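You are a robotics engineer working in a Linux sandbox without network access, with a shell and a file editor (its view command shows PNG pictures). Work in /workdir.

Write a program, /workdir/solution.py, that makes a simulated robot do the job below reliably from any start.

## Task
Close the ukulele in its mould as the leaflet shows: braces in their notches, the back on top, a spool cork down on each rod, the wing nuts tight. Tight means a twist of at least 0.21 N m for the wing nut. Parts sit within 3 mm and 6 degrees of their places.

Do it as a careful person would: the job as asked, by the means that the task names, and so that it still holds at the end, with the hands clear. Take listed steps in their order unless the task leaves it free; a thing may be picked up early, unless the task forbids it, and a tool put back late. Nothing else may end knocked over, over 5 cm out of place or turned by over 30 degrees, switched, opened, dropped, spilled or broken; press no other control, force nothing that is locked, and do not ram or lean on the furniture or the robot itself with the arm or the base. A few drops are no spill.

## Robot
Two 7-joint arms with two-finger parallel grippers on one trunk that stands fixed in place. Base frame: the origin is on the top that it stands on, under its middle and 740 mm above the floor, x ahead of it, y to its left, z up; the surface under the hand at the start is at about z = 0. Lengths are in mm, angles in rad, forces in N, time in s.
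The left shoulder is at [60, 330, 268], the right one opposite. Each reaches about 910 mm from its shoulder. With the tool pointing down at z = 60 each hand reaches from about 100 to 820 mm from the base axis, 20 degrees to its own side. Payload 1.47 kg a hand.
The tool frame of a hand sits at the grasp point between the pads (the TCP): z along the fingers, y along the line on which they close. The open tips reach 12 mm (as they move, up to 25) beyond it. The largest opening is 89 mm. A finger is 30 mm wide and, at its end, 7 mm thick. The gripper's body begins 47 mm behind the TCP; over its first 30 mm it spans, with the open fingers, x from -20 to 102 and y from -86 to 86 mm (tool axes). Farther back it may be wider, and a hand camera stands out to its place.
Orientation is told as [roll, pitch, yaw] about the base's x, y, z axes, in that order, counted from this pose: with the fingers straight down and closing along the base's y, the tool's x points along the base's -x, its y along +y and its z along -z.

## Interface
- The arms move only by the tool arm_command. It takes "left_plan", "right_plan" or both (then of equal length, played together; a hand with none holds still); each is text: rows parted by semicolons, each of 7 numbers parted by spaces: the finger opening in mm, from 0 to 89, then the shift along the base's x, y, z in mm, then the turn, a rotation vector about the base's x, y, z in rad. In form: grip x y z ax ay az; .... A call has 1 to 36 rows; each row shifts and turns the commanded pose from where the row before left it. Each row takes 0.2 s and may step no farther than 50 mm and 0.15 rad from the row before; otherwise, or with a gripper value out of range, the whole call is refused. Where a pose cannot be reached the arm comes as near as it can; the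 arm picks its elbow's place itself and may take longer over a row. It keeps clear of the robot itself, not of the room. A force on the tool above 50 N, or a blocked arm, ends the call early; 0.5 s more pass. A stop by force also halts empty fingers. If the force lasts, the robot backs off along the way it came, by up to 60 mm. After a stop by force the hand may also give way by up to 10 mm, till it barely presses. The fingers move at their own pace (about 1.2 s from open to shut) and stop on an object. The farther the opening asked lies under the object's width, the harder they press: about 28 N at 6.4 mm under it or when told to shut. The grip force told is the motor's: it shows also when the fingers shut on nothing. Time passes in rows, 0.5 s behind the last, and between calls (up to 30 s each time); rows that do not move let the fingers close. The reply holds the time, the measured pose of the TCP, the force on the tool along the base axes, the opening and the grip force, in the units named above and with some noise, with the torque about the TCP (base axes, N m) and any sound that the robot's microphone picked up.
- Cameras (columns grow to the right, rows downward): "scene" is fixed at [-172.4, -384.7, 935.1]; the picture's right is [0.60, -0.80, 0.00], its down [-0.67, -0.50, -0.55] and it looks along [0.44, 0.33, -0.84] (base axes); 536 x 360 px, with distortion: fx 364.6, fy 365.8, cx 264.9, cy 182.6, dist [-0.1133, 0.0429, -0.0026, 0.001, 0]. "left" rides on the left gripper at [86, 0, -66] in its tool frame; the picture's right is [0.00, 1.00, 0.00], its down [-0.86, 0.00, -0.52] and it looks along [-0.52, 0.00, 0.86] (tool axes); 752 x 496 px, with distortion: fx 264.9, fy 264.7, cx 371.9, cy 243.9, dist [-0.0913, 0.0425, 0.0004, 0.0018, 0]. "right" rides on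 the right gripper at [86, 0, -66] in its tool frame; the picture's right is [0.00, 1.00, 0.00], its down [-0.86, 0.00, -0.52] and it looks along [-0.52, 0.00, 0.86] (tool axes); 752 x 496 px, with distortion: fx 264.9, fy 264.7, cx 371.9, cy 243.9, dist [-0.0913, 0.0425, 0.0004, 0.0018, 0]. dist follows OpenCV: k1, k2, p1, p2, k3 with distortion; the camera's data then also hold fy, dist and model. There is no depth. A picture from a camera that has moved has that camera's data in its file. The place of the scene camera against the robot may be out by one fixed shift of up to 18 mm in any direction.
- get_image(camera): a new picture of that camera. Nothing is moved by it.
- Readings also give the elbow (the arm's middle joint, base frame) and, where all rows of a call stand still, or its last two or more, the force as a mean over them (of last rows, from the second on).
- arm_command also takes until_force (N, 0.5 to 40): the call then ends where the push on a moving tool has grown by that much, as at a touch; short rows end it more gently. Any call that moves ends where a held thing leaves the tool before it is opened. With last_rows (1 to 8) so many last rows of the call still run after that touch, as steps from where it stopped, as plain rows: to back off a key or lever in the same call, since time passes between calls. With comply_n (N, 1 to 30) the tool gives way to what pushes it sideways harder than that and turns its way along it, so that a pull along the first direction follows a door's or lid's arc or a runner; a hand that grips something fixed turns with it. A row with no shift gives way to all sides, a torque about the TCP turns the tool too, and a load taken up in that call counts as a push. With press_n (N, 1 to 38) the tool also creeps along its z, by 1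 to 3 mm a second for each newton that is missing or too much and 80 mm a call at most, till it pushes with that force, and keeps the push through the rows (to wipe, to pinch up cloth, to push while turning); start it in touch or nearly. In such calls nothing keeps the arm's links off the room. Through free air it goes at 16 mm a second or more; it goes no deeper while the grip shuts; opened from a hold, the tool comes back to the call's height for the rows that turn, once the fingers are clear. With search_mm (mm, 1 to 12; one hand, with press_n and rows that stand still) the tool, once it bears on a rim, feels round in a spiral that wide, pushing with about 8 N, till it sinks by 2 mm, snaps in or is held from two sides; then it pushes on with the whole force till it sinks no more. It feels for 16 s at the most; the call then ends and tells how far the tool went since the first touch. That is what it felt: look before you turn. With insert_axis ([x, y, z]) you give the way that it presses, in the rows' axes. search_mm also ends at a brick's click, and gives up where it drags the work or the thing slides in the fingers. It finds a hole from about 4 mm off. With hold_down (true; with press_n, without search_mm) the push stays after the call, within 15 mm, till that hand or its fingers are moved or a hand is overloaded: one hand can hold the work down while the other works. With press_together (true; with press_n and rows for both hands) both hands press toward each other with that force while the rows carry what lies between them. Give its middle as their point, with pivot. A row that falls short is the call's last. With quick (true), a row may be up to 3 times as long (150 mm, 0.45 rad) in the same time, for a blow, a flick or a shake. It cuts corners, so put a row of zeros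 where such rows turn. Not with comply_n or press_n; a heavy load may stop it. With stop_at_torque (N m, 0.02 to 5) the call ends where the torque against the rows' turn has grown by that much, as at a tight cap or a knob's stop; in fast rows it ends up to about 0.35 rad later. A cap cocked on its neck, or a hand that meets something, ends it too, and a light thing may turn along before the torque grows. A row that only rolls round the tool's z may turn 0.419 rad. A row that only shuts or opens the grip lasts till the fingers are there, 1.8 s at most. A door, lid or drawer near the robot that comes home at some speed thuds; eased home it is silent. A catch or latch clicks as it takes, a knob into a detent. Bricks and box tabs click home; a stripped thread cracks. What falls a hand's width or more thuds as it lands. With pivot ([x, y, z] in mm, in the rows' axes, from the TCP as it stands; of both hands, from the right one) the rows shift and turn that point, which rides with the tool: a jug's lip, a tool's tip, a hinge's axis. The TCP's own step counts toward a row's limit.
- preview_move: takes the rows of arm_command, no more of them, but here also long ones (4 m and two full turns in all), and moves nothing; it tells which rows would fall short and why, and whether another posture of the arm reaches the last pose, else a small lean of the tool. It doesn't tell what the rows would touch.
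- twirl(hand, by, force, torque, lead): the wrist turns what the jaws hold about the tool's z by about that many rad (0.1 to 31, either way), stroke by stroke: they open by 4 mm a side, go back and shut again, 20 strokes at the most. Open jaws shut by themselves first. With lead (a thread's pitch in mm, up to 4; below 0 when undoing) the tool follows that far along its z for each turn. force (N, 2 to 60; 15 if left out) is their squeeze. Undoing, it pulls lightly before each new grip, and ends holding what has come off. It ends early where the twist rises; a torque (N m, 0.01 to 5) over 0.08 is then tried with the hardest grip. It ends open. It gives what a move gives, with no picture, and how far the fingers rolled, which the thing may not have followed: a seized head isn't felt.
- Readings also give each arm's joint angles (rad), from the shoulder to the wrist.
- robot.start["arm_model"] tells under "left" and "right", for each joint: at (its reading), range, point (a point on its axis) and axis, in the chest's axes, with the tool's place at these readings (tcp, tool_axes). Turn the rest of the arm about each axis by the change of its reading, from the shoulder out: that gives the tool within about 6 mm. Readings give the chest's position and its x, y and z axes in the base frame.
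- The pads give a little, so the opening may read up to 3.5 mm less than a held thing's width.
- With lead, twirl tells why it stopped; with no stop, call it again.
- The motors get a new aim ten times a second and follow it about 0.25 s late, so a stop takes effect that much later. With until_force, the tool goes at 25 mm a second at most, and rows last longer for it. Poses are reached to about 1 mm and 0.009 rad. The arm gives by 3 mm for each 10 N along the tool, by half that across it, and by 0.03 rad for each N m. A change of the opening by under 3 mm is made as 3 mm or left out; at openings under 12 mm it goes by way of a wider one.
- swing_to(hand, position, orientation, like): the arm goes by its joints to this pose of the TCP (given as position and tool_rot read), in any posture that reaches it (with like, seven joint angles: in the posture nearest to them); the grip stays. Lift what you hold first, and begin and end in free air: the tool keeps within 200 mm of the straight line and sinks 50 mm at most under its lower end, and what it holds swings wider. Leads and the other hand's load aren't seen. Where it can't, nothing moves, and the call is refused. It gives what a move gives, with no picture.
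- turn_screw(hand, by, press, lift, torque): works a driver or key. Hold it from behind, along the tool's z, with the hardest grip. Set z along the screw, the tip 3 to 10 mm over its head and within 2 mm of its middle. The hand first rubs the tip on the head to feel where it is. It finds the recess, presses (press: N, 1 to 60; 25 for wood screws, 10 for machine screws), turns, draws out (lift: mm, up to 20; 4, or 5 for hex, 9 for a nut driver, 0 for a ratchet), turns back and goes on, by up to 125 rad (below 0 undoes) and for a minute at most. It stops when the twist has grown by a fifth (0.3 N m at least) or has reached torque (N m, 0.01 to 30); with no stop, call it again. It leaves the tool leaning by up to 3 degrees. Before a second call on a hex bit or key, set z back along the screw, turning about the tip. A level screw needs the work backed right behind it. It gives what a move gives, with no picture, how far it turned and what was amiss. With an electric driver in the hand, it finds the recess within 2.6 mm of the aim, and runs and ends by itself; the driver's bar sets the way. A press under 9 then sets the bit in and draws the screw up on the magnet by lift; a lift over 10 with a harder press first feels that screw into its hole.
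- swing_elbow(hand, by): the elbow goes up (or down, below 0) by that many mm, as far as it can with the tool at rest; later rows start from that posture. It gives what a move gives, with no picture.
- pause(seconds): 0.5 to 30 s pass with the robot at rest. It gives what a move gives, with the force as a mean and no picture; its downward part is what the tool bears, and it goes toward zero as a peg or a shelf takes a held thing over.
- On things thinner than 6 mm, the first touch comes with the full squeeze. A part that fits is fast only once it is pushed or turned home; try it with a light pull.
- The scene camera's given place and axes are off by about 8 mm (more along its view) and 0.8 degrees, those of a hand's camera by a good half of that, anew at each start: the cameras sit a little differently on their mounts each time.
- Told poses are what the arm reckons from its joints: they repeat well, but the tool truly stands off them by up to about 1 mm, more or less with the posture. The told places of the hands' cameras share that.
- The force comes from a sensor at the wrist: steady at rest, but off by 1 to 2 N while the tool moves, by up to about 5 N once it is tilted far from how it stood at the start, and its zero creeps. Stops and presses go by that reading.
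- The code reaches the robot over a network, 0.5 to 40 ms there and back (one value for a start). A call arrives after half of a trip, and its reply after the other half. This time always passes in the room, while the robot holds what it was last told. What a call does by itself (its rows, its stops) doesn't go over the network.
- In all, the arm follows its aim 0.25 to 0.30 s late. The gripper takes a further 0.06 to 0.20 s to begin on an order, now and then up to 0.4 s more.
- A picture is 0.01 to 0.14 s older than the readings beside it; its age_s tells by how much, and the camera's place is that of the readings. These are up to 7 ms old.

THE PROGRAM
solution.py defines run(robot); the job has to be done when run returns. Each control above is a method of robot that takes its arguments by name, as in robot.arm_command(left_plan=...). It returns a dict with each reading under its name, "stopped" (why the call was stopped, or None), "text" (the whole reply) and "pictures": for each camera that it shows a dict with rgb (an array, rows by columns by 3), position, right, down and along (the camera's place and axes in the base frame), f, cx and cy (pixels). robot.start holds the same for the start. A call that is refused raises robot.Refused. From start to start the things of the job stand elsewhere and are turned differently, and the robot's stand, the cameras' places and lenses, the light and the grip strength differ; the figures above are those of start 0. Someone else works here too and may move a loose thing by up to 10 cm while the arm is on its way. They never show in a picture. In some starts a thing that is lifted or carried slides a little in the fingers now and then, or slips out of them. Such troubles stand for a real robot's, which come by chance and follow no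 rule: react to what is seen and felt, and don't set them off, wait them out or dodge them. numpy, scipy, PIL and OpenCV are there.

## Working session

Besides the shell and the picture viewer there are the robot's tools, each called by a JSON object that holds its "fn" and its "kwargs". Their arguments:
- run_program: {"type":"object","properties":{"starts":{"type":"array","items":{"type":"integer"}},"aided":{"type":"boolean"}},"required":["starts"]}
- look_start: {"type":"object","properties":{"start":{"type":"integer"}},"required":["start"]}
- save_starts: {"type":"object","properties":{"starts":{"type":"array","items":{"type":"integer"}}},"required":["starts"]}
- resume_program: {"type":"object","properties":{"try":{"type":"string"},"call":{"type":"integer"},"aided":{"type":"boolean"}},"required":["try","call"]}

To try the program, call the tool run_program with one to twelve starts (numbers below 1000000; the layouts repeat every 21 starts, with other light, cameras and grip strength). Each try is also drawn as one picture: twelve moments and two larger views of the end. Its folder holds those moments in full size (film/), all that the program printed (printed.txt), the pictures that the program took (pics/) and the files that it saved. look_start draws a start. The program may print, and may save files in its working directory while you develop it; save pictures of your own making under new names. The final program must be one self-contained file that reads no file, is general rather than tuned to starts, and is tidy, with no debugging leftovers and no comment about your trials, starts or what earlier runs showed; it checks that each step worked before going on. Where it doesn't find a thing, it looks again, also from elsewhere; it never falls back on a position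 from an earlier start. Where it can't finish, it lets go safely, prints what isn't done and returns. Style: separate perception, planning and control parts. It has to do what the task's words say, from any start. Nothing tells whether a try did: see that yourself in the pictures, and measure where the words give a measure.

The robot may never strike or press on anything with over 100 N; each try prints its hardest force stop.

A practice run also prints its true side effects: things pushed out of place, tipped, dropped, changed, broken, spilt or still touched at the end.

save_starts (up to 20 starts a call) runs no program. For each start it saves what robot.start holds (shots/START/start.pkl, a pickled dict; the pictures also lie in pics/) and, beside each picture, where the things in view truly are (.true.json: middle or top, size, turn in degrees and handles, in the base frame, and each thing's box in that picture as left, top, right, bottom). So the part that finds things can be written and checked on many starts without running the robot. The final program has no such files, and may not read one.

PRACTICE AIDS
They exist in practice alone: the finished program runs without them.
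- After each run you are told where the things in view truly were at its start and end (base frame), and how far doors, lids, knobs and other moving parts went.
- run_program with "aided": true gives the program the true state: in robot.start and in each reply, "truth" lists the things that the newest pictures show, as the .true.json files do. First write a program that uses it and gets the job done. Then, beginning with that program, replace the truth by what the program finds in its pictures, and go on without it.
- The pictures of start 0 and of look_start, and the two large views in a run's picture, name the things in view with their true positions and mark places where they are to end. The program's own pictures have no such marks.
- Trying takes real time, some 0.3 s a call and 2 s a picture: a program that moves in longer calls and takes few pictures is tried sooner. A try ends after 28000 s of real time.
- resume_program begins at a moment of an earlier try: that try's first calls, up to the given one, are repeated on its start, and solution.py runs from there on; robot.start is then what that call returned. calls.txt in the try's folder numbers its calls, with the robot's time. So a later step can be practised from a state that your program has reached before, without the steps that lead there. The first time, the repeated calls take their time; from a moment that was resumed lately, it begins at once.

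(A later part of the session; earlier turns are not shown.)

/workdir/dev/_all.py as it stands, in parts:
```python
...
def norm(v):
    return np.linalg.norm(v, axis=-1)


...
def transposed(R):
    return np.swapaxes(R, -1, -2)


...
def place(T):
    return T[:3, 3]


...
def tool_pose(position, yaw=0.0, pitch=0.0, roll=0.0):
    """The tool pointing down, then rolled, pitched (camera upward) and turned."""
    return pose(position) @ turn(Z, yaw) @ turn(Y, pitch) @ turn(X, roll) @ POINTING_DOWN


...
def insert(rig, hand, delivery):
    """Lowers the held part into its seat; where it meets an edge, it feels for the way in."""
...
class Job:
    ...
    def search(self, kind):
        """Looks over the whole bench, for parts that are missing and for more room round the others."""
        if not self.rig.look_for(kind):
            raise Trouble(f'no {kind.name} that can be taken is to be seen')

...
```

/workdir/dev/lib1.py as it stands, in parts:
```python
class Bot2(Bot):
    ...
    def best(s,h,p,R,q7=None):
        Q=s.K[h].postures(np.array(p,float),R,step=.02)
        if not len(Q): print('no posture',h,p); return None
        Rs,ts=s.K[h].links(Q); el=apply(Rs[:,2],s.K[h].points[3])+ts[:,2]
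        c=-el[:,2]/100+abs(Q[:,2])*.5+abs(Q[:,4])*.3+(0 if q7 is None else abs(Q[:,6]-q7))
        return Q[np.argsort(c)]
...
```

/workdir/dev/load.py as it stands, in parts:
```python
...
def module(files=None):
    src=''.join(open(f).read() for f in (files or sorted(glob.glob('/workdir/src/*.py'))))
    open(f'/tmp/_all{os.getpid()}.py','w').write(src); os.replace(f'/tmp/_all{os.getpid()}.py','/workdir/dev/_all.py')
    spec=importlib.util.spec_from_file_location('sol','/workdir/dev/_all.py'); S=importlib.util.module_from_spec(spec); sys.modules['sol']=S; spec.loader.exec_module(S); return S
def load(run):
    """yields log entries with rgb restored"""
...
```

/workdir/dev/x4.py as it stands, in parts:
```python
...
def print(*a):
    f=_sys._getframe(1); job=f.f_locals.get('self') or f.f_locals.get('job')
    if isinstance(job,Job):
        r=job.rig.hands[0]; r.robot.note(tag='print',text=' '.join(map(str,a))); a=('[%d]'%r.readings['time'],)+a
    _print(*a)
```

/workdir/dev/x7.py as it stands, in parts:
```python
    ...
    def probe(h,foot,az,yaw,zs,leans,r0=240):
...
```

```bash
cd /workdir && cat src/35_grid.py src/52_check.py && sed -n 1,400p src/50_find.py
```

```text
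class Grid:
    """A regular grid over a rectangle of the bench."""

    def __init__(self, low, high, step):
        self.low, self.step = np.array(low, float), step
        xs, ys = (np.arange(a, b + step / 2, step) for a, b in zip(low, high))
        self.xy = np.stack(np.meshgrid(xs, ys, indexing='ij'), -1)
        self.shape = self.xy.shape[:2]

    def at(self, z):
        return np.dstack([self.xy, np.broadcast_to(z, self.shape)])

    def cell(self, points):
        index = np.rint((np.asarray(points)[..., :2] - self.low) / self.step).astype(int)
        return index[..., 0].clip(0, self.shape[0] - 1), index[..., 1].clip(0, self.shape[1] - 1)


# ======================================================================================
# Perception: closer looks
# ======================================================================================

def shows_enough(picture, part):
    return picture.shows(picture.project(part.points)).mean() > 0.3


def seen_again(part, pictures, floor):
    """A lying part as close pictures show it, or None if it has gone. A nut may well lie otherwise than thought."""
    seen = refine(refine(replace(part), pictures[:1], floor), pictures, floor)
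    if part.kind is NUT:
        here = place(part.spot)
        for other in find_parts(NUT, pictures, around(here, 45, 1), floor, here[2]):
            refine(other, pictures, floor, (3, 2, 2))
            if norm(place(other.spot) - here) < 25 and other.belief > seen.belief + 0.02:
                seen = other
    return seen if seen.belief > 0.35 and agreement(part.kind.shape, pictures[-1], seen.pose) > 0.3 else None


def in_fingers(held, picture):
    """The held part as a picture shows it; it may have slid and swivelled between the pads."""
    pads = shift(z=finger_reach(picture.opening) - 5)
    from_tool = inverse(picture.camera.mount)

    def slid(start, v):
        return pads @ twist((v[0], v[1], v[2], 0, v[3], 0)) @ inverse(pads) @ start

    def found_from(x):
        start = shift(x) @ held.pose
        T = slid(start, fit(held.kind.shape, [picture], lambda v, p: from_tool @ slid(start, v),
                            (2, 0.2, 0.5, 0.012), (10, 7, 5, 3, 3)))
        return replace(held, pose=T, belief=agreement(held.kind.shape, picture, picture.pose @ from_tool @ T))

    return max(map(found_from, (0, -3, 3, -7, 7)), key=lambda part: part.belief - norm(place(part.pose) - place(held.pose)) / 100)


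def in_seat(part, picture):
    """How well a picture bears out that a part sits about where it was put."""
    values = fit(part.kind.shape, [picture], lambda v, p: inverse(p.pose) @ part.pose @ twist(v),
                 (0.7, 0.7, 0.5, 0.003, 0.003, 0.01), (4, 3, 2))
    return agreement(part.kind.shape, picture, part.pose @ twist(values))


# ======================================================================================
# Perception: the mould and the parts
# ======================================================================================

BOARD_COLOUR = ((0.55, 1.5), (-0.3, 0.15), (-2, 1))


def learn_mat_colour(camera, pictures):
    """The mat is the bluest colour that fills much of the pictures."""
    log = np.log(np.concatenate([cv2.blur(p.rgb, (4, 4))[::4, ::4][p.clear[::4, ::4] > 0] for p in pictures]) + 12.0)
    blue = log[:, 2] - log[:, 0]
    counts, bins = np.histogram(blue, np.arange(-0.5, 1, 0.01))
    counts = gaussian_filter1d(counts / len(blue), 2)
    peaks = np.flatnonzero((counts > 0.005) & (counts >= np.maximum(np.roll(counts, 1), np.roll(counts, -1))))
    camera.mat_colour = np.median(log[abs(blue - bins[peaks[-1]]) < 0.04], 0)
    for picture in pictures:
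        picture.develop()


def peaks_of(score, least, apart, most):
    """The cells of the highest local maxima."""
    tops = np.argwhere((score > least) & (score >= cv2.dilate(score, np.ones((apart, apart), np.uint8))))
    kept = []
    for cell in tops[np.argsort(-score[tuple(tops.T)])][:200]:
        if len(kept) < most and all(abs(cell - other).max() > apart / 2 for other in kept):
            kept.append(cell)
    return [tuple(cell) for cell in kept]


def outline_matches(likeness, seen, grid, outline, yaws, rim, least, most):
    """Places where an outline, filled, covers the colour while a rim around it doesn't.

    Gives (score, spot) pairs; a perfect match scores 1."""
    reach = int((norm(outline).max() + rim) / grid.step) + 2
    margin = 2 * int(rim / grid.step) + 1
    best, best_yaw = np.zeros(grid.shape, np.float32), np.zeros(grid.shape)
    for yaw in yaws:
        inside = np.zeros((2 * reach + 1,) * 2, np.uint8)
        corners_at = carry(turn(Z, yaw), outline)[:, 1::-1] / grid.step + reach
        cv2.fillPoly(inside, [np.rint(corners_at * 16).astype(np.int32)], 1, shift=4)
        around = cv2.dilate(inside, cv2.getStructuringElement(cv2.MORPH_ELLIPSE, (margin, margin))) - inside
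        kernel = (inside / inside.sum() - around / around.sum()).astype(np.float32)
        score = cv2.filter2D(likeness + np.float32(0.3) * ~seen, -1, kernel, borderType=cv2.BORDER_REPLICATE)
        best_yaw[score > best], best = yaw, np.maximum(best, score)
    return [(best[cell], shift(*grid.xy[cell]) @ turn(Z, best_yaw[cell]))
            for cell in peaks_of(best, least, 2 * int(12 / grid.step) + 1, most)]


def around(xy, radius, step):
    return Grid(np.array(xy[:2]) - radius, np.array(xy[:2]) + radius, step)


def find_mould(pictures):
    """The mould's pose, roughly, or None."""
    outline = np.array([(-112, -155, 0), (-112, 155, 0), (112, 155, 0), (112, -155, 0)], float)
    best, least = None, 0.5
    for picture in pictures:
        grid = around(place(picture.pose), 600, 5)
        likeness, seen = picture.likeness(BOARD_COLOUR, grid.at(BOARD_TOP))
        for _, spot in outline_matches(likeness, seen, grid, outline, np.radians(range(0, 180, 5)), 25, 0.35, 2):
            for guess in (spot, spot @ turn(Z, math.pi)):
                T = guess @ twist(fit(MOULD, [picture], lambda v, p: inverse(p.pose) @ guess @ twist(v),
                                      (15, 15, 8, 0.01, 0.01, 0.1), (14, 10, 6, 4, 2, 2)))
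                belief = agreement(Shape([], WARM, MOULD.lines), picture, T)
                if belief > least:
                    best, least = shift(*place(T)[:2]) @ turn(Z, heading(T)), belief
    return best


def calibrate(camera, pictures, mould):
    """Fits a camera's place on its hand and the mould's pose, as that hand reckons it.

    The fingers tell best where the camera sits, and the mould from several sides which way it looks."""
    tips = shift(z=finger_reach(pictures[0].opening))

    def mount(v):
        return tips @ twist(v) @ inverse(tips) @ camera.mount

    def fit_to_mould(spread, reaches):
        v = fit(MOULD, pictures, lambda v, p: inverse(p.tool @ mount(v[4:])) @ mould @ shift(*v[:3]) @ turn(Z, v[3]),
                spread, reaches)
        return mount(v[4:]), mould @ shift(*v[:3]) @ turn(Z, v[3])

    camera.mount, mould = fit_to_mould((6, 6, 0.01, 0.03, 3, 3, 5, 0.007, 0.007, 0.007), (14, 10, 6, 4, 3, 2))
    camera.mount = mount(fit(fingers(pictures[0].opening), [picture.with_fingers() for picture in pictures],
                             lambda v, p: inverse(mount(v)), (2, 2, 2, 1e-4, 1e-4, 1e-4), (6, 4, 3, 2, 2)))
    camera.mount, mould = fit_to_mould((2, 2, 2, 0.005, 0.003, 0.003, 0.003, 0.005, 0.005, 0.005), (4, 3, 2, 2))
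    for picture in pictures:
        picture.develop()
    return mould


class Floor:
    """The mat and the flat tops over it, each an outline with its height, from the lowest up."""

    def __init__(self, tops=()):
        self.tops = [(outline[:, :2].astype(np.float32), height) for outline, height in tops]

    def height(self, points):
        height = np.zeros(len(points))
        for outline, top in self.tops:
            height[[cv2.pointPolygonTest(outline, xy, False) > 0 for xy in points[:, :2].tolist()]] = top
        return height

    def spot(self, kind, near):
        """The frame under a part that has settled about there; a brace may lean from one top to another."""
        level = shift(*place(near)[:2]) @ turn(Z, heading(near))
        if kind not in BRACES:
            return level @ shift(z=self.height(place(level)[None])[0])
        run = np.linspace(0.5, kind.length / 2, 40)
        behind, ahead = (self.height(carry(level, side * run[:, None] * X)) for side in (-1, 1))
        slopes = (ahead - behind[:, None]) / (run + run[:, None])
        middles = behind[:, None] + slopes * run[:, None]
        return level @ shift(z=middles.max()) @ turn(Y, -math.atan(slopes.flat[middles.argmax()]))


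def refine(part, pictures, floor, reaches=(8, 5, 3, 2, 2)):
    """Moves a lying part to where the pictures show it."""
    kind, rest = part.kind, part.kind.rests[part.rest]
    spread = (8, 8, 0.5, 0.04, 0.015, 0.2) if kind in BRACES else (8, 8, 0.4, 0.01, 0.01, 0.3)
    for stage in (reaches[:-2], reaches[-2:]):
        spot = floor.spot(kind, part.spot)
        values = fit(kind.shape, pictures, lambda v, p: inverse(p.pose) @ spot @ twist(v) @ rest, spread, stage)
        part.pose = spot @ twist(values) @ rest
    part.belief = np.mean([agreement(kind.shape, picture, part.pose) for picture in pictures]) - kind.doubts[part.rest]
    return part


def seen_from_above(pictures, colour, points):
    """How well the pictures fit a colour at some points, and whether any shows them; steep views count most."""
    total = weights = 0.0
    for picture in pictures:
        likeness, seen = picture.likeness(colour, points)
        weight = seen * unit(place(picture.pose) - points)[..., 2] ** 12
        total, weights = total + weight * likeness, weights + weight
    return (total / np.maximum(weights, 1e-9)).astype(np.float32), weights > 0


def best_views(pictures, points, count):
    """The nearest and steepest pictures that show the points, taken from different places."""
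    def merit(picture):
        sight = place(picture.pose) - points.mean(0)
        return picture.shows(picture.project(points)).mean() ** 3 * unit(sight)[2] ** 3 / norm(sight)

    views = []
    for picture in sorted((picture for picture in pictures if merit(picture) > 0), key=merit, reverse=True):
        if all(norm(place(picture.pose) - place(view.pose)) > 40 for view in views):
            views.append(picture)
    return views[:count]


def brace_at(spot, pictures, height):
    """The kind of brace whose length fits a pale bar best, its spot, and a score."""
    run, matches = np.arange(-170.0, 171.0), []
    lines = [spot @ turn(Z, yaw) @ shift(0, side) for yaw in np.radians((-3, -1.5, 0, 1.5, 3)) for side in (-1.5, 0, 1.5)]
    (pale, shown), (left, _), (right, _) = (
        seen_from_above(pictures, BRACES[0].colour, np.array([carry(line, run[:, None] * X + (0, side, height))
                                                              for line in lines])) for side in (0, 9, -9))
    profiles = np.where(shown, np.clip(3 * (pale - np.minimum(left, right)) - 1, -1, 1), -0.3)
    for (line, profile), kind in itertools.product(zip(lines, profiles), BRACES):
        scores = np.convolve(profile, np.ones(int(kind.length)), 'same') * (abs(run) < kind.length / 2)
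        matches.append((kind, line @ shift(run[scores.argmax()]), scores.max()))
    return max(matches, key=lambda match: match[2])


def guesses_in(pictures, kind, grid, level, allowed):
    """For each likely place of such a part on a top of that level, its score and the ways it may lie there."""
    def matches(height, outline, yaws, rim, least):
        likeness, seen = seen_from_above(pictures, kind.colour, grid.at(level + height))
        return [(min(1, score / least / 2), spot) for score, spot in
                outline_matches(likeness, seen, grid, outline, np.radians(yaws), rim, least, 30) if allowed(place(spot))]

    if kind in BRACES:
        bar = convex_outline(corners((-40, 40), (-2.5, 2.5), (0,)))
        bars = [brace_at(spot, pictures, level + 12) for _, spot in matches(12, bar, range(0, 180, 4), 9, 0.25)]
        return [(score / like.length, [Part(like, spot @ rest, i) for i, rest in enumerate(like.rests)])
                for like, spot, score in sorted(bars, key=lambda bar: -bar[2]) if score > 0.5 * like.length]
    if kind is BRACE_REST:
        found, yaws = matches(4, convex_outline(kind.points), range(0, 180, 2), 14, 0.3)[:2], [0]
    elif kind is BACK:
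        found, yaws = matches(2, body_line(4, 0), range(0, 360, 6), 16, 0.35)[:2], [0, 180]
    elif kind is SPOOL:
        found, yaws = matches(14, circle(17), [0], 12, 0.4)[:10], range(0, 180, 30)
    else:
        found, yaws = matches(7, circle(14), [0], 12, 0.13)[:10], range(0, 360, 30)
    return [(score, [Part(kind, spot @ turn(Z, math.radians(yaw)) @ rest, i) for i, rest in enumerate(kind.rests)
                     for yaw in (yaws[:1] if kind is SPOOL and not i else yaws)]) for score, spot in found]


def overlaps(a, b):
    """Whether two findings stand for the same part."""
    if a.kind in BRACES and b.kind in BRACES:
        along, across = abs(carry(inverse(a.spot), place(b.spot))[:2])
        return along < a.kind.length / 2 + 30 and across < 8 and abs(a.spot[:3, 0] @ b.spot[:3, 0]) > 0.97
    return a.kind is b.kind and norm(place(a.pose) - place(b.pose)) < a.kind.length / 2


def find_parts(kind, pictures, grid, floor, level):
    """The parts of a kind (of any length, for braces) within a grid and on tops of about that level, surest first."""
    def allowed(point):
        return abs(floor.height(point[None])[0] - level) < 5

    found = []
    for score, guesses in guesses_in(pictures, kind, grid, level, allowed):
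        if any(overlaps(part, guesses[0]) for part in found):
            continue
        views = best_views(pictures, guesses[0].points + level * Z, 4)
        if not views:
            continue
        guesses = sorted((refine(guess, views[:3], floor, (6, 4, 2)) for guess in guesses), key=lambda g: -g.belief)
        views = sorted(views, key=lambda view: -agreement(guesses[0].kind.shape, view, guesses[0].pose))[:3]
        part = max((refine(guess, views, floor, (4, 3, 2, 2)) for guess in guesses[:4]), key=lambda g: g.belief)
        part.belief *= score
        if part.belief > 0.5 and not any(overlaps(other, part) for other in found):
            found.append(part)
    return sorted(found, key=lambda part: -part.belief)
```

```bash
cd /workdir && cat dev/x7.py dev/pb.py dev/pf.py dev/p1.py dev/x4.py dev/mk.sh dev/mkres.py; ls runs | tail -30
```

```text
# experiment: keep-out round an arm's foot
def run(robot):
    rig=Rig(robot); out=[]; R,Lh=rig.hands
    for h in rig.hands: h.withdraw(80*Z); h.set_grip(47)
    def goto(h,T):
        q,c=rig.lone_mover(h).postures([T],tool_balls(47),margin=10)
        if not len(c): _print('no posture'); return False
        try: rig.go(h,q[0]); return True
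        except Trouble as e: _print(e); return False
    def probe(h,foot,az,yaw,zs,leans,r0=240):
        u=carry(turn(Z,az),X)
        for z in zs:
            for pitch,roll in leans:
                T=tool_pose(foot+r0*u+z*Z,az+yaw,pitch,roll); a,b=difference(h.told_pose,T)
                plan='; '.join(' '.join('%.4f'%v for v in (47,*r)) for r in (np.r_[a,b],np.r_[-(r0-40)*u,0,0,0]))
                try: t=robot._r.preview_move(**{h.name+'_plan':plan})['text']
                except robot.Refused as e: t='REF '+str(e)
                out.append((h.name,az,yaw,int(foot[1]),h.opening,z,pitch,roll,t,R.joints,Lh.joints))
    foot=np.array((60,-330,0.))
    goto(R,tool_pose(foot+(100,-330,420),math.pi/2))
    goto(Lh,tool_pose((300,-120,370),0.6))
    for az in np.radians((-20,0,20,45,70,90)): probe(Lh,foot,az,0,range(-110,60,15),[(0,0)],215)
    for az in np.radians((0,20,45)):
        probe(Lh,foot,az,0,(-10,10,30,50,70,90,110,140),[(0.9,0),(1.3,0)],200)
    for yaw in np.radians((45,90,135,160,180,200,225,270,315)):
        goto(Lh,tool_pose((300,-120,370),0.3+yaw))
        s=math.cos(yaw); r=-math.sin(yaw)
        probe(Lh,foot,0,yaw,(-20,0,26,48,70,110),[(0,0),(.3*s,0),(.6*s,0),(.4*s,.4*r),(.4*s,-.4*r)],200)
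    goto(Lh,tool_pose((330,200,370),0.3))
    for az in np.radians((0,45,90)): probe(Lh,np.zeros(3),az,0,range(-80,200,40),[(0,0)],260)
    goto(Lh,tool_pose((160,660,420),-math.pi/2)); goto(R,tool_pose((300,120,370),-0.6)); foot=np.array((60,330,0.))
    for az in np.radians((20,0,-45,-90)): probe(R,foot,az,0,range(-95,60,30),[(0,0)],215)
    _pk.dump(out,open('probe.pkl','wb')); _print(len(out))
import pickle,re,sys,numpy as np,collections
P=pickle.load(open(f'/workdir/runs/{sys.argv[1]}/probe.pkl','rb')); G=collections.OrderedDict()
for h,az,yaw,grip,op,z,pitch,roll,t,*_ in P:
    m=re.search(r'\(row (\d): (.*?); short by ([\d.]+) mm and ([\d.]+)',t)
    s='  ok' if not m else ('%4d'%(40+float(m[3])) if m[1]=='2' else '  r1')+('b' if 'body' in m[2] else 'o' if 'other' in m[2] else 'j' if 'joint' in m[2] else 's')
    G.setdefault((h[0],round(np.degrees(az)),round(np.degrees(yaw)),grip,round(op)),[]).append(s)
for k,v in G.items(): print('%-24s'%(k,),''.join(v))
print(set(re.search(r'\(row (\d): (.*?);',p[8])[2] for p in P if 'short by' in p[8]))
import sys,re; sys.path.insert(0,'dev')
from load import *
from scipy.optimize import least_squares
S=module(); D=[]
for run in sys.argv[1:]:
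  for h,az,yaw,grip,op,z,pitch,roll,t,*_ in pickle.load(open(f'/workdir/runs/{run}/probe.pkl','rb')):
    m=re.search(r'\(row (\d): (.*?); short by ([\d.]+) mm and ([\d.]+)',t)
    if m and m[1]=='2' and 'body' in m[2] and float(m[4])<0.01:
        r=40+float(m[3]); T=S.tool_pose(r*np.array((np.cos(az),np.sin(az),0))+(0,0,z),az+yaw,pitch,roll)
        if h=='left' or r<150 and S.norm((S.place(T)-200*T[:3,2])[:2])>190: D.append((T,h[0],np.degrees(az),np.degrees(yaw),z,pitch,roll,r))
Ts=np.array([d[0] for d in D]); print(len(D))
def gaps(tool,base):
    P=tool[:,:3]@S.transposed(Ts[:,:3,:3])+Ts[:,None,:3,3]
    return (S.norm(P[:,:,None]-base[:,:3])-tool[:,3,None]-base[:,3]).reshape(len(Ts),-1)
tool=S.OPEN_TOOL; b0=S.ARM_BALLS[:4,1:]+(0,0,268,0)
g=gaps(tool,b0).min(1); print('present model',np.percentile(g,[0,10,50,90,100]))
def base(v): return np.array([(v[2*i],0,z,v[2*i+1]) for i,z in enumerate((0,35,70,105,140,175))])
f=least_squares(lambda v:np.r_[gaps(tool,base(v)).min(1),0.03*v[::2]],np.tile((0,65.),6),loss='soft_l1'); g=gaps(tool,base(f.x)).min(1); print(base(f.x),np.percentile(g,[0,10,50,90,100]))
rng=np.random.default_rng(0); best=None
def mk(v):
    t=v[:28].reshape(7,4); return np.vstack([t,t*(1,-1,1,1)]),v[28:].reshape(-1,4)
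for k in range(12):
    v0=np.r_[np.array([(0,48,0,15),(0,52,-25,18),(0,65,-55,20),(0,25,-85,38),(-40,0,-100,25),(88,0,-75,28),(0,0,-140,42)],float).ravel(),np.array([(0,0,20,62),(0,0,75,65),(0,0,130,58)],float).ravel()]; v0=v0+rng.normal(size=len(v0))*4
    f=least_squares(lambda v:np.r_[gaps(*mk(v)).min(1),0.03*(v-v0)],v0,loss='soft_l1',max_nfev=80)
    if best is None or f.cost<best.cost: best=f
t,b=mk(best.x); g=gaps(t,b).min(1); print(t[:7],b,np.percentile(g,[0,10,50,90,100]),sep='\n')
for d,x in zip(D,g):
    if abs(x)>3: print(d[1],np.array(d[2:]),round(x,1))
"""offline planning on the survey maps"""
import sys; sys.path.insert(0,'dev')
from sv import *
from fake2 import F
def state(n):
    st=pickle.load(open(f'runs/{runof(n)}/state.pkl','rb')); rob=F(n%21); rig=S.Rig(rob)
    rig.mould,rig.bench.carved,rig.bench.mat_views=st['mould'],st['carved'],st['mat_views']
    rig.parts=[S.Part(KINDS[k],T,r) for k,T,r,b in st['parts']]
    for p in rig.parts: rig.bench.take_out(p,[])
    rig.update_space(); return rob,rig
def hn(r): return 'LR'[int(r.arm.points[0,1]<0)]
def describe(m):
    g=m.grasp; T=m.reach.pose; pit=np.degrees(np.arcsin(T[2,0])); d=m.delivery
    return '%s %s r%d %s cost %.1f (%.1f,%.1f) pitch %.0f op %.0f hov %d/%d q5 %.1f/%.1f -> %s'%(m.part.kind.name,S.place(m.part.pose)[:2].round(),m.part.rest,hn(m.reach),m.cost,m.reach.cost,d.reach.cost,pit,g.opening,m.reach.approach[2],d.reach.approach[2],m.reach.joints[4],d.reach.joints[4],'seat' if d.seat else 'PASS '+describe(d.passed) if d.passed else ('up ' if g.use=='stand' else 'DRAG ' if g.use=='drag' else 'RELAY ')+str(S.place(d.laid.pose)[:2].round()))
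if __name__=='__main__':
  lim=float(sys.argv[1])
  for n in map(int,sys.argv[2:]):
    rob,rig=state(n); t=time.time(); fixed=[]; count=0; relays=0
    for seats in S.seats_by_step():
        while any(s.part is None for s in seats):
            op=[s for s in seats if s.part is None]; parts=[p for p in rig.parts if p not in fixed and any(s.kind is p.kind for s in op)]
            t1=time.time(); PL=S.Planner([rig.lone_mover(h) for h in rig.hands],rig.mould,rig.floor,op,rig.on_mat,[]); m=PL.best_move(parts); count+=1
            if m is None or count>40:
                print(n,'NO MOVE',[(p.kind.name,S.place(p.pose)[:2].round(),p.rest) for p in parts],round(time.time()-t1))
                for p in parts: rig.parts.remove(p)
                rig.update_space(); break
            d=m.delivery; relays+=bool(d.laid and m.grasp.use!='stand')
            if max(m.reach.cost,d.reach.cost)>lim or d.passed or m.grasp.use=='drag' or time.time()-t1>12: print(n,describe(m),'t %.0f'%(time.time()-t1))
            h=[h for h in rig.hands if h.arm is m.reach.arm][0]; part=m.part
            try:
                h.readings[h.name+'_opening']=m.grasp.opening; rig.go(h,m.reach.joints,m.reach.approach); rig.parts.remove(m.part); rig.update_space()
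                if m.grasp.use=='drag': rig.add(d.laid); continue
                h.held=S.Part(m.part.kind,S.inverse(m.grasp.tool)); h.readings[h.name+'_opening']=m.grasp.width; rig.go(h,d.reach.joints,d.reach.approach)
                if d.passed:
                    m=d.passed; d=m.delivery; o=rig.other(h); o.readings[o.name+'_opening']=30
                    if not rig.swing(o,m.reach.joints): print('no way to take')
                    h.held=None; h=o; rig.go(h,d.reach.joints,d.reach.approach)
            except S.Trouble as e: print(n,'TROUBLE',e,'held' if h.held else 'empty',describe(m))
            h.held=None
            if part in rig.parts: rig.parts.remove(part)
            if d.seat: d.seat.part=S.Part(m.part.kind,rig.mould@d.seat.pose); fixed.append(d.seat.part); rig.parts.append(d.seat.part)
            else: rig.parts.append(d.laid)
            rig.update_space()
    print(n,'moves',count,'relays',relays,'swings',rob.sw,'time',round(time.time()-t),flush=True)
# ---- development hooks ----
import sys as _sys, zlib as _zl
_KINDS={k.name:k for k in BRACES+[BACK,SPOOL,NUT,BRACE_REST]}
def _pt(p): return p and (p.kind.name,p.pose.copy(),p.rest,float(p.belief))
def _snap(job):
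    rig=job.rig; r=rig.hands[0].robot
    return dict(call=sum(l[0] not in('note','start') for l in r.log)+r.__dict__.get('base',0),mould=rig.mould,maps=_zl.compress(_pk.dumps((rig.bench.carved,rig.bench.mat_views>0))),parts=[_pt(p) for p in rig.parts],
      seats=[[(s.part and rig.parts.index(s.part),s.done) for s in step] for step in job.steps],start=r.__dict__.get('first',r.log[0][2]),surveys=rig.surveys,
      hands={h.name:(h.camera.mount,h.camera.mat_colour,h.camera.frame,h.grip,h.told_aim,0) for h in rig.hands},readings={k:v for k,v in rig.hands[0].readings.items() if k not in('pictures','truth')})
def _restore(robot,s):
    robot.start=dict(s['start']); robot.first=s['start']; robot.base=s['call']; job=Job(robot); rig=job.rig
    rig.hands[0].readings.update(s['readings']); rig.mould=s['mould']; rig.surveys=s['surveys']
    c,m=_pk.loads(_zl.decompress(s['maps'])); rig.bench.carved,rig.bench.mat_views=c,m.astype(np.uint8)
    rig.parts=[Part(_KINDS[k],T,r,b) for k,T,r,b in s['parts']]
    for step,ii in zip(job.steps,s['seats']):
        for seat,(i,seat.done) in zip(step,ii): seat.part=None if i is None else rig.parts[i]
    for h in rig.hands: c=h.camera; c.mount,c.mat_colour,c.frame,h.grip,h.told_aim,_=s['hands'][h.name]
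    rig.update_space(); return job
_look=Rig.look
def _look2(self,hand):
    f=_sys._getframe(1); f=f.f_back if f.f_code.co_name=='look_at_held' else f; L=f.f_locals
    hand.robot.note(tag=f.f_code.co_name,held=_pt(hand.held),part=_pt(L.get('part')) if isinstance(L.get('part'),Part) else None,goal=L.get('goal'),pose=hand.pose)
    return _look(self,hand)
Rig.look=_look2
_adv=Job.advance
def _adv2(self,seats):
    self.rig.hands[0].robot.note(tag='snap',snap=_snap(self)); return _adv(self,seats)
Job.advance=_adv2
_come_down=come_down
def come_down(rig,hand,move):
    d=move.delivery; what='%s%d %s %s c%.1f %s'%(move.part.kind.name,move.part.rest,place(move.part.pose)[:2].round().astype(int),hand.name[0],move.cost,'seat' if d.seat else 'pass' if d.passed else move.grasp.use)
    hand.robot.note(tag='move',what=what,grasp=move.grasp.tool,reach=move.reach.pose,to=d.reach.pose); return _come_down(rig,hand,move)
_print=print
def print(*a):
    f=_sys._getframe(1); job=f.f_locals.get('self') or f.f_locals.get('job')
    if isinstance(job,Job):
        r=job.rig.hands[0]; r.robot.note(tag='print',text=' '.join(map(str,a))); a=('[%d]'%r.readings['time'],)+a
    _print(*a)
#!/bin/sh
# usage: mk.sh [extra.py]
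cat src/*.py $1 dev/am2.py dev/rec.py > solution.py; python3 -m py_compile solution.py
"""mkres.py RUN K [extra.py]: build a dev solution that resumes from snapshot K of a run"""
import sys,pickle,os
L=pickle.load(open(f'runs/{sys.argv[1]}/log.pkl','rb')); s=[l[1]['snap'] for l in L if l[0]=='note' and l[1].get('tag')=='snap'][int(sys.argv[2])]
open('dev/_res.py','w').write('_SNAP=%r\ndef run(robot):\n    job=_restore(robot,_pk.loads(_SNAP))\n    try: job.work(); job.retire()\n    except Trouble as t: print("Giving up",t)\n'%pickle.dumps(s))
os.system('sh dev/mk.sh "dev/x4.py dev/_res.py %s"'%' '.join(sys.argv[3:])); print('resume try runs/%s call %d'%(sys.argv[1],s['call']))
018_start55
018_start57
018_start58
018_start59
019_start56
019_start60
019_start61
019_start64
019_start74
019_start75
019_start76
019_start78
019_start79
019_start80
020_start42
020_start45
020_start46
020_start47
020_start48
020_start49
020_start51
020_start52
021_start42
021_start45
021_start46
021_start48
021_start51
021_start52
022_start48
023_start48
```

```bash
cd /workdir && export OMP_NUM_THREADS=1 OPENBLAS_NUM_THREADS=1; python3 dev/pb.py 022_start48; python3 dev/pb.py 023_start48; cat dev/load.py | head -40; cat dev/sv.py; cat dev/fake2.py
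```

```text
('l', 45, 0, 47, 47)      176b 146b 208b 116b 244o  94b 176b 147b 197b 117o 248o 106b 176o 145o 194o 123o 220o  94o 176b 171b 176b 162b
('l', 45, 45, 47, 47)     136b 121b 157o 109b 183o 107b 123b 120b 151o 117b 175o 118b 120o 112o 156o 114o 176o 107b 117b 162b 109b 193b
('l', 45, 90, 47, 47)     153b 149b 153b 143b 153b 136b 140b 136b 140b 131b 139b 125b 138o 136b 139b 132b 139b 125b 132b 193o 118b 248o
('l', 45, 135, 47, 47)    125b 147o 112b 161o 110b 167b 116o 145o 116b 165o 118b 171o 118o 154o 105o 168o 106b 160o 117b 157o 113b 172o
('l', 45, 180, 47, 47)    123b 191o  96b 244o  92b  r1o 124b 179o  99b 248o 103b  r1o 124o 165o  94o 220o  91b  r1o 120b 123b 117b 121b
('l', 45, 225, 47, 47)    118b 157o 105b 189o 105b 215s 116o 151o 113b 179o 116b 213s 117o 146o 101o 164o 105b 219s 146o 109b  r1b 107b
('l', 45, 270, 47, 47)    153b 153b 149b 153b 143b 173s 140b 140b 138b 140b 131b  r1o 138b 140b 138b 139b 132b  r1o 191o 132b 249o 120b
('l', 45, 315, 47, 47)    131b 117b 146o 110b 156o 112b 120b 117b 145o 118b 156o 120b 121o 112o 145o 107b 151o 107b 156o 118b 190o 113b
('l', 90, 315, 0, 0)      138b 106b 206o
('l', 90, 315, 47, 0)     138b 106b 206o
('r', 0, 0, 47, 47)       213b 194b  r1b 135b  r1b  95b 178b  r1b 202b 149b  r1b 116b  r1b 108b 172b 257b
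('r', 0, 45, 47, 47)      198b 147j 216j 116b 235b 116b 117b  r1b 172j 134j 227j 124b 249b 125b 121b  r1j
('r', 0, 90, 47, 47)      183j 161j 171b 158b 157b 150b 125b  r1b 160j 145b 148j 146b 147b 146b 125b  r1j
('r', 0, 135, 47, 47)     183j 224b 117j 225j 114b 216j 117b 231b 161j 215j 135j 249j 124b 246j 120b 246j
('r', 0, 180, 47, 47)     182b 190b 103j  r1b  94b  r1j 117b 121b 159j 248j 116j  r1j 106b  r1j 117b 135j
('r', 0, 225, 47, 47)     183b 215j 117j 227j 114b 252b 225j 117b 160j 215j 135j 246b 124b 245j 253b 121b
('r', 0, 270, 47, 47)     182b 161j 161j 154b 160b 150b  r1j 125b 159j 145j 145b 146j 146b 139b  r1j 125b
('r', 0, 315, 47, 47)     183b 121b 223b 114b 224j 116b 231b 117b 159j 134b 215j 124b 249j 125b 244j 120b
('r', 60, 0, 47, 47)      193b 145b 228b 114b  r1b  89b 174b 164b 175b 147b 252b 117b  r1b 103b 168b 164b
('r', 60, 45, 47, 47)     199b 146j 215j 106b 227j 102b 103b  r1b 170j 122j 227b 113b 248b 114b 106b  r1j
('r', 60, 90, 47, 47)     183b 161j 161j 139b 154b 259b 116b  r1b 159j 135j 145j 132b 146b 149b 116b  r1j
('r', 60, 135, 47, 47)    182j 223b 117j 224j 106b 216j 109b 231b 160j 215j 113b 249j 114b 248j 114b 245j
('r', 60, 180, 47, 47)    183j 227b 105b  r1b  88b  r1j 112b 120b 160j 249j 117b  r1j 101b  r1j 111b 117b
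('r', 60, 225, 47, 47)    183b 215j 117j 227j 102b 257b 224j 105b 159j 215j 109b 244b 113b 246j 249j 106b
('r', 60, 270, 47, 47)    182b 161j 161j 155b 139b 147b  r1b 116b 159j 147j 134j 146b 132b 134b  r1j 116b
('r', 60, 315, 47, 47)    183b 117j 223b 107b 225j 107b 231b 109b 160j 114b 215j 114b 253b 116b 244j 114b
{"the arm would meet the robot's body", 'joint 4 at its end (1 is at the shoulder)', 'joint 4, 7 at its end (1 is at the shoulder)', 'the arm would meet the other arm', 'the arm is stretched', 'joint 2, 4 at its end (1 is at the shoulder)'}
('l', -20, 0, -330, 47)    r1s  r1s  r1s  r1s  r1s  r1s  r1s  r1s  r1s  r1s  r1s  r1s
('l', 0, 0, -330, 47)     128b 123b 144b 174b 194b 194b 194b 194b 189b 182b 182b 182b  r1o  r1s  r1o  r1s  r1o  r1s  r1o  r1s  r1o  r1s  r1o  r1s  r1o  r1s  r1o  r1s
('l', 20, 0, -330, 47)    122b 122b 143b 173b 193b 193b 193b 193b 188b 181b 181b 181b  81b  ok  81b  55b 104b 109b 110b 109b 110b 109b 110b 106b  98b 100b  98b  96b
('l', 45, 0, -330, 47)    117b 117b 137b 168b 188b 188b 188b 188b 183b 177b 177b 177b  76b  ok  76b  51b 100b 106b 106b 106b 106b 106b 106b 102b  94b  97b  94b  92b
('l', 70, 0, -330, 47)    110b 110b 130b 162b 181b 181b 181b 181b 177b 171b 171b 171b
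('l', 90, 0, -330, 47)    104b 104b 123b 156b 175b 175b 175b 175b 174b 174b 174b 174b
('l', 0, 45, -330, 47)    135b 133b 129b 161b  r1o 135b 133b 119b 155b  r1o 135b 125b 119b 151b  r1o 123o 121b 124b 151b  r1o 123o 121b 124b 146b  r1o 123b 119b 114b 133o  r1o
('l', 0, 90, -330, 47)    156b 156b 156b  r1o  r1o 158b 158b 158b  r1o  r1o 158b 158b 158b  r1o  r1o 151b 151b 151b  r1o  r1o 146b 146b 146b  r1o  r1o 146b 146b 146b 194o  r1o
('l', 0, 135, -330, 47)   130b  r1s  r1o  r1s  r1o 130o  r1s  r1o  r1s  r1o 129o  r1s  r1o  r1s  r1o 125o  r1s  r1o  r1o  r1o 124o  r1o  r1o  r1o  r1o 118b  r1o  r1o  r1o  r1o
('l', 0, 160, -330, 47)   143b  r1o  r1o  r1o  r1o 143b  r1o  r1o  r1o  r1o 131b  r1o  r1o  r1o  r1o 131b  r1o  r1o  r1o  r1o 131b  r1o  r1o  r1o  r1o 121o  r1o  r1o  r1o  r1o
('l', 0, 180, -330, 47)   140b  r1o  r1o  r1o  r1o 140b  r1o  r1o  r1o  r1o 129b  r1o  r1o  r1o  r1o 129b  r1o  r1o  r1o  r1o 129b  r1o  r1o  r1o  r1o 120o  r1o  r1o  r1o  r1o
('l', 0, 200, -330, 47)   143b 119b  93b 114b  r1o 143b 110b  84b 106b  r1o 131b 108b 104b 103b  r1o 131b  r1o  r1o 113b  r1o 131b  r1o  r1o 115b  r1o 121o  r1o  r1o  r1o  r1o
('l', 0, 225, -330, 47)   130b 121b 109b 135b  r1o 130o 119b 106b 135b  r1o 128o 116b 115b 124b  r1o 128o 119b 123b 124b  r1o 125o 120b 123b 124b  r1o 116b 119b 114b 118o  r1o
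('l', 0, 270, -330, 47)   156b 156b 156b  r1o  r1o 158b 158b 158b  r1o  r1o 158b 158b 158b  r1o  r1o 150b 150b 150b  r1o  r1o 146b 146b 146b  r1o  r1o 146b 146b 146b 198o  r1o
('l', 0, 315, -330, 47)   134b  r1s  r1o  r1s  r1o 134b  r1s  r1o  r1s  r1o 134b  r1s  r1o  r1s  r1o 128o  r1s  r1o  r1o  r1o 125o  r1o  r1o  r1o  r1o 121b  r1o  r1o  r1o  r1o
('l', 0, 0, 0, 47)        121b 162b 142b 121b 110b 101b  90b
('l', 45, 0, 0, 47)       121b 162b 142b 122b 116b 106b  94b
('l', 90, 0, 0, 47)        r1b  r1b  r1b  r1b  r1b  r1b  r1b
('r', 20, 0, 330, 47)      r1o  r1o  r1o  r1o  r1o  r1o
('r', 0, 0, 330, 47)      125b 177b 194b 194b  r1o  r1o
('r', -45, 0, 330, 47)    118b 171b 189b 189b 178o 178o
('r', -90, 0, 330, 47)    104b 159b 177b  r1o  r1o  r1o
{"the arm would meet the robot's body", 'the arm is stretched', 'the arm would meet the other arm'}
import pickle,cv2,numpy as np,sys,glob,os,importlib.util,json
np.set_printoptions(precision=2,suppress=True,linewidth=170)
def module(files=None):
    src=''.join(open(f).read() for f in (files or sorted(glob.glob('/workdir/src/*.py'))))
    open(f'/tmp/_all{os.getpid()}.py','w').write(src); os.replace(f'/tmp/_all{os.getpid()}.py','/workdir/dev/_all.py')
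    spec=importlib.util.spec_from_file_location('sol','/workdir/dev/_all.py'); S=importlib.util.module_from_spec(spec); sys.modules['sol']=S; spec.loader.exec_module(S); return S
def load(run):
    """yields log entries with rgb restored"""
    d='/workdir/runs/'+run; L=pickle.load(open(d+'/log.pkl','rb'))
    files={}
    for f in glob.glob(d+'/pics/*.png'):
        im=cv2.imread(f)[...,::-1]; files[int(im.sum())]=f
    for name,kw,r,t in L:
        for c,p in (r.get('pictures') or {}).items():
            f=files.get(p['sum'])
            if f: p['rgb']=cv2.imread(f)[...,::-1].copy(); p['file']=f
    return L
def shots(run):
    L=load(run); last={}; tag=None; out=[]
    for name,kw,r,t in L:
        if name=='note': tag=kw.get('tag'); continue
        last.update({k:v for k,v in r.items() if k not in('pictures','truth')})
        if name=='get_image': out.append(dict(cam=kw['camera'],data=r['pictures'][kw['camera']],tag=tag,last=dict(last),truth=r.get('truth')))
    return L[0][2],out
def truths(n):
    th={}
    for c in ('scene','left','right'):
        for x in json.load(open(f'/workdir/shots/{n}/pics/000_{c}.true.json'))['things']: th[(x['name'],tuple(x['centre']))]=x
    return list(th.values())
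def toolpose(S,last,h): return S.tool_pose(last[h+'_position'],*last[h+'_tool_rot'][::-1])
def camera_of(S,v): return S.Camera(v[0]@v[1],v[2]) if len(v)==5 else S.Camera(*v[:3])
def pictures(S,run,cams=None):
    st,sh=shots(run); cams=cams or {h:S.Camera() for h in('left','right')}
    arms={h:S.Arm(st['arm_model'][h],S.pose((0,0,268)),h=='left') for h in cams}; out=[]
    for s in sh:
        if s['cam']=='scene': continue
        b=[S.CAMERA_POST]
        for h in arms:
            m,T=arms[h].balls(np.array(s['last'][h+'_joint angles'])); B=np.c_[m,S.ARM_BALLS[:,4]]
            if h==s['cam']: b.append(B[arms[h].ball_links<5])
"""survey replay: replay(run) -> rig with state, pictures"""
import sys,time; sys.path.insert(0,'dev')
from load import *
S=module()
KINDS={k.name:k for k in S.BRACES+[S.BACK,S.SPOOL,S.NUT,S.BRACE_REST]}
def runof(n): return sorted(g for g in glob.glob(f'/workdir/runs/*_start{n}') if os.path.exists(g+'/state.pkl'))[-1].split('/')[-1]
def alltruth(run):
    T={}
    for name,kw,r,t in pickle.load(open(f'/workdir/runs/{run}/log.pkl','rb')):
        for x in r.get('truth') or []:
            if not any(k[0]==x['name'] and np.linalg.norm(np.subtract(k[1],x['centre']))<3 for k in T): T[(x['name'],tuple(x['centre']))]=x
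    return list(T.values())
def prep(run):
    st=pickle.load(open(f'/workdir/runs/{run}/state.pkl','rb'))
    cams={h:S.Camera(*v[:3],v[3] if abs(v[3][0,3])<50 else S.shift(*S.place(st['mould'])-S.place(v[3]))) for h,v in st['hands'].items()}; cams,P=pictures(S,run,cams)
    return st,P
def crops(P,xyz,k=4,r=70,sc=4,items=()):
    Q=sorted((p for p in P if p.shows(p.project(np.array([xyz],float)))[0]),key=lambda p:np.linalg.norm(S.place(p.pose)-xyz))[:k]; out=[]
    for p in Q:
        u,v=(p.project(np.array([xyz],float))[0]*sc).astype(int); im=overlay(S,p,items,sc); im=cv2.copyMakeBorder(im,r*sc,r*sc,r*sc,r*sc,cv2.BORDER_CONSTANT); out.append(im[v:v+2*r*sc,u:u+2*r*sc])
    while len(out)<k: out.append(np.zeros((2*r*sc,2*r*sc,3),np.uint8))
    return np.hstack(out)
"""kinematic fake: pictures are stubbed; uses a rough true map"""
import sys,time; sys.path.insert(0,'dev')
from load import *
S=module()
MY={0:90,1:40,2:40,3:40,4:140,5:340,6:40,7:40,8:40,9:40,10:140,11:40,12:340,13:40,14:490,15:-10,16:140,17:540,18:40,19:140,20:40}
class F:
    class Refused(Exception): pass
    def __init__(s,n):
        s.start=pickle.load(open(f'shots/{n}/start.pkl','rb')); s.st={k:v for k,v in s.start.items() if k!='pictures'}; s.n=0; s.sw=0
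    def swing_to(s,hand,position,orientation,like): s.sw+=1; s.st[hand+'_joint angles']=like; s.st[hand+'_position']=position; s.st[hand+'_tool_rot']=orientation; return dict(s.st)
if __name__=='__main__':
  for n in map(int,sys.argv[1:]):
    f=F(n); rig=S.Rig(f); mx=308 if n in(0,15) else 358; t=time.time()
    rig.look=lambda h:(h.name,S.carry(h.pose,(86,0,-66)).round(),np.degrees(h.reading('tool_rot')).round(),h.joints.round(1))
    print(rig.view([rig.hands[0]],(300,-130,0),(300,-130,450),0)); print(rig.view([rig.hands[1]],(300,150,0),(300,150,450),0))
    rig.mould=S.shift(mx,MY[n]); rig.bench.mat_views[rig.bench.mask(S.corners((-40,mx+392),(MY[n]-1150,MY[n]+360),(0,))[[0,1,3,2]])]=1; rig.update_space()
    for tg,eye,yaw in S.survey_plan(rig.mould,0): print(eye,round(yaw,1),rig.view(rig.hands[::1 if tg[1]<40 else -1],tg,eye,yaw),f.sw)
    print(time.time()-t)
```

```bash
cd /workdir && export OMP_NUM_THREADS=1 OPENBLAS_NUM_THREADS=1; cat > dev/pf2.py <<'EOF'
import sys,re; sys.path.insert(0,'dev')
from load import *
from scipy.optimize import least_squares
S=module(); D=[]
for run in ('022_start48','023_start48'):
  for h,az,yaw,grip,op,z,pitch,roll,t,*_ in pickle.load(open(f'/workdir/runs/{run}/probe.pkl','rb')):
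    m=re.search(r'\(row (\d): (.*?); short by ([\d.]+) mm and ([\d.]+)',t)
    if run[:3]=='023' and grip==0: continue
    if m and m[1]=='2' and 'body' in m[2] and float(m[4])<0.01 and -25<z<75:
        r=40+float(m[3]); T=S.tool_pose(r*np.array((np.cos(az),np.sin(az),0))+(0,0,z),az+yaw,pitch,roll)
        if h=='left' or r<150 and S.norm((S.place(T)-200*T[:3,2])[:2])>190: D.append((T,h[0],np.degrees(az),np.degrees(yaw),z,pitch,roll,r))
Ts=np.array([d[0] for d in D]); print(len(D))
def pts(tool): return tool[:,:3]@S.transposed(Ts[:,:3,:3])+Ts[:,None,:3,3]
def cyl(P,cx,r,h):
    d=S.norm(P[...,:2]-(cx,0))-r; u=P[...,2]-h
    return np.hypot(np.maximum(d,0),np.maximum(u,0))+np.minimum(np.maximum(d,u),0)
def gaps(tool,v):
    P=pts(tool); return np.minimum(cyl(P,v[0],v[1],v[2]),cyl(P,v[3],v[4],260))-tool[:,3]
tool=S.OPEN_TOOL
f=least_squares(lambda v:gaps(tool,v).min(1),(19,63,85,19,50),loss='soft_l1'); G=gaps(tool,f.x); g=G.min(1); print(f.x,np.percentile(g,[0,10,25,50,75,90,100]))
import collections
B=collections.defaultdict(list)
for d,x,i in zip(D,g,G.argmin(1)): b=tool[i].copy(); b[1]=abs(b[1]); B[tuple(b.round())].append(x)
for k,v in B.items(): print(np.array(k),len(v),np.percentile(v,[0,50,100]))
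EOF
python3 dev/pf2.py
```

```text
300
[21.42 55.39 88.31  2.33 58.17] [-20.33 -10.54  -3.64   0.04   3.81  10.63  26.24]
[ 96.   8. -82.  20.] 68 [-4.46  0.04 15.87]
[ 87.   8. -73.  20.] 23 [-4.92 -1.19 19.59]
[15. 51. 12.  0.] 37 [-9.63  0.35  9.66]
[  0.  81. -58.  12.] 60 [-13.81  -8.6    9.5 ]
[-15.  51.  12.   0.] 43 [-13.42   0.35   8.63]
[-44.   6. -92.  17.] 29 [ 2.31  6.75 11.19]
[-15.  44.  12.   0.] 13 [-9.87  9.72 23.37]
[-15.  38. -57.  14.] 2 [2.81 2.97 3.14]
[-5. 51. 12.  0.] 4 [-0.66 -0.2   0.27]
[  0.  54. -38.  17.] 2 [-1.2   1.73  4.66]
[15. 44. 12.  0.] 17 [-20.33  22.02  26.24]
[   0.   18. -110.   38.] 2 [3.33 3.33 3.33]
```

```bash
cd /workdir && export OMP_NUM_THREADS=1 OPENBLAS_NUM_THREADS=1; cat >> dev/pf2.py <<'EOF'
print('---- free fit')
t0=np.array([(12,48,9,4),(12,0,22,4),(0,74,-55,12),(0,24,-80,33),(0,18,-110,38),(-44,6,-92,17),(-44,6,-112,17),(87,8,-73,20),(96,8,-82,20),(0,54,-38,17)],float)
def mk(v):
    t=v[5:].reshape(-1,4); t=np.vstack([t,t[:2]*(-1,1,1,1)]); return np.vstack([t,t*(1,-1,1,1)]),v[:5]
rng=np.random.default_rng(0); best=None; v00=np.r_[19,63,85,19,52,t0.ravel()]
for k in range(10):
    v0=v00+rng.normal(size=len(v00))*3*(k>0)
    f=least_squares(lambda v:np.r_[gaps(*mk(v)).min(1),0.08*(v-v00)],v0,loss='soft_l1',max_nfev=60)
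    if best is None or f.cost<best.cost: best=f
t,b=mk(best.x); G=gaps(t,b); g=G.min(1); print(t[:10],b,np.percentile(g,[0,10,25,50,75,90,100]),sep='\n')
for d,x,i in zip(D,g,G.argmin(1)):
    if abs(x)>5: print(d[1],np.array(d[2:]),round(x,1),i%12)
EOF
python3 dev/pf2.py | sed -n '/free fit/,$p'
```

```text
---- free fit
[[  11.22   48.04    5.1     3.63]
 [  30.76  -36.96  100.28  -34.9 ]
 [  -2.83   71.36  -54.95    8.44]
 [   0.5    22.08  -79.69   32.53]
 [   4.25   17.71 -109.83   36.32]
 [ -55.93   15.63  -85.06    7.55]
 [ -43.04    6.64 -111.31   17.06]
 [  89.31    4.48  -74.55   17.43]
 [  95.46    3.04  -91.43   19.56]
 [   3.13   56.71  -58.18   22.94]]
[15.24 62.55 90.42 12.7  53.44]
[-20.03  -2.91  -1.27   0.02   1.15   4.18  20.46]
l [ 45.   45.   70.    0.8   0.  118. ] 5.1 1
l [ 45.  135.   26.   -0.3   0.  112. ] -5.8 10
l [ 45.   135.    26.    -0.55   0.   110.  ] -7.7 10
l [ 45.  180.   26.    0.    0.6 117. ] 7.3 5
l [ 45.   225.    26.    -0.55   0.   105.  ] -5.2 11
l [ 45.   315.    26.     0.55   0.   110.  ] -7.7 0
l [ 45.  315.   26.    0.8   0.  112. ] -5.1 0
l [ 90. 315.  26.   0.   0. 138.] 12.8 9
l [ 90. 315.  26.   0.   0. 138.] 12.8 9
r [  0.     0.    26.     0.55   0.   135.  ] 14.4 7
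r [  0.    0.   70.    0.8   0.  108. ] 9.3 1
r [  0.   45.   70.    0.8   0.  125. ] 6.3 0
r [  0.   45.   70.    0.    0.6 121. ] 5.5 0
r [  0.   90.   70.    0.8   0.  146. ] 8.0 9
r [  0.   180.    26.    -0.55   0.    94.  ] 9.3 11
r [  0.   180.    70.    -0.55   0.   106.  ] 11.2 11
r [  0.  225.   70.    0.   -0.6 121. ] 5.5 10
r [  0.  315.   70.    0.8   0.  125. ] 6.3 0
r [ 60.   90.   70.    0.8   0.  149. ] 20.5 9
r [ 60.   135.    26.    -0.55   0.   106.  ] -9.1 10
r [ 60.   225.    26.    -0.55   0.   102.  ] -7.0 11
r [ 60.   315.    26.     0.55   0.   107.  ] -8.1 0
r [ 60.  315.   26.    0.8   0.  107. ] -7.5 0
l [ 90.   0.  25.   0.   0. 174.] 6.1 8
l [ 90.   0.  40.   0.   0. 174.] 6.1 8
l [ 90.   0.  55.   0.   0. 174.] 6.1 8
l [20.   0.  10.   1.3  0.  55. ] -12.3 0
l [ 20.    0.   30.    0.9   0.  104. ] 5.1 1
l [45.   0.  10.   1.3  0.  51. ] -16.9 0
l [  0.   200.   -20.    -0.56   0.    93.  ] -15.4 11
l [  0.   200.     0.    -0.56   0.    84.  ] -8.3 10
l [  0.   200.     0.    -0.38   0.14 106.  ] -7.6 11
l [  0.   200.    26.    -0.56   0.   104.  ] -20.0 11
l [  0.   200.    26.    -0.38   0.14 103.  ] -10.6 11
l [  0.   225.   -20.    -0.42   0.   109.  ] -9.2 10
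l [  0.   225.     0.    -0.42   0.   106.  ] -11.9 10
```

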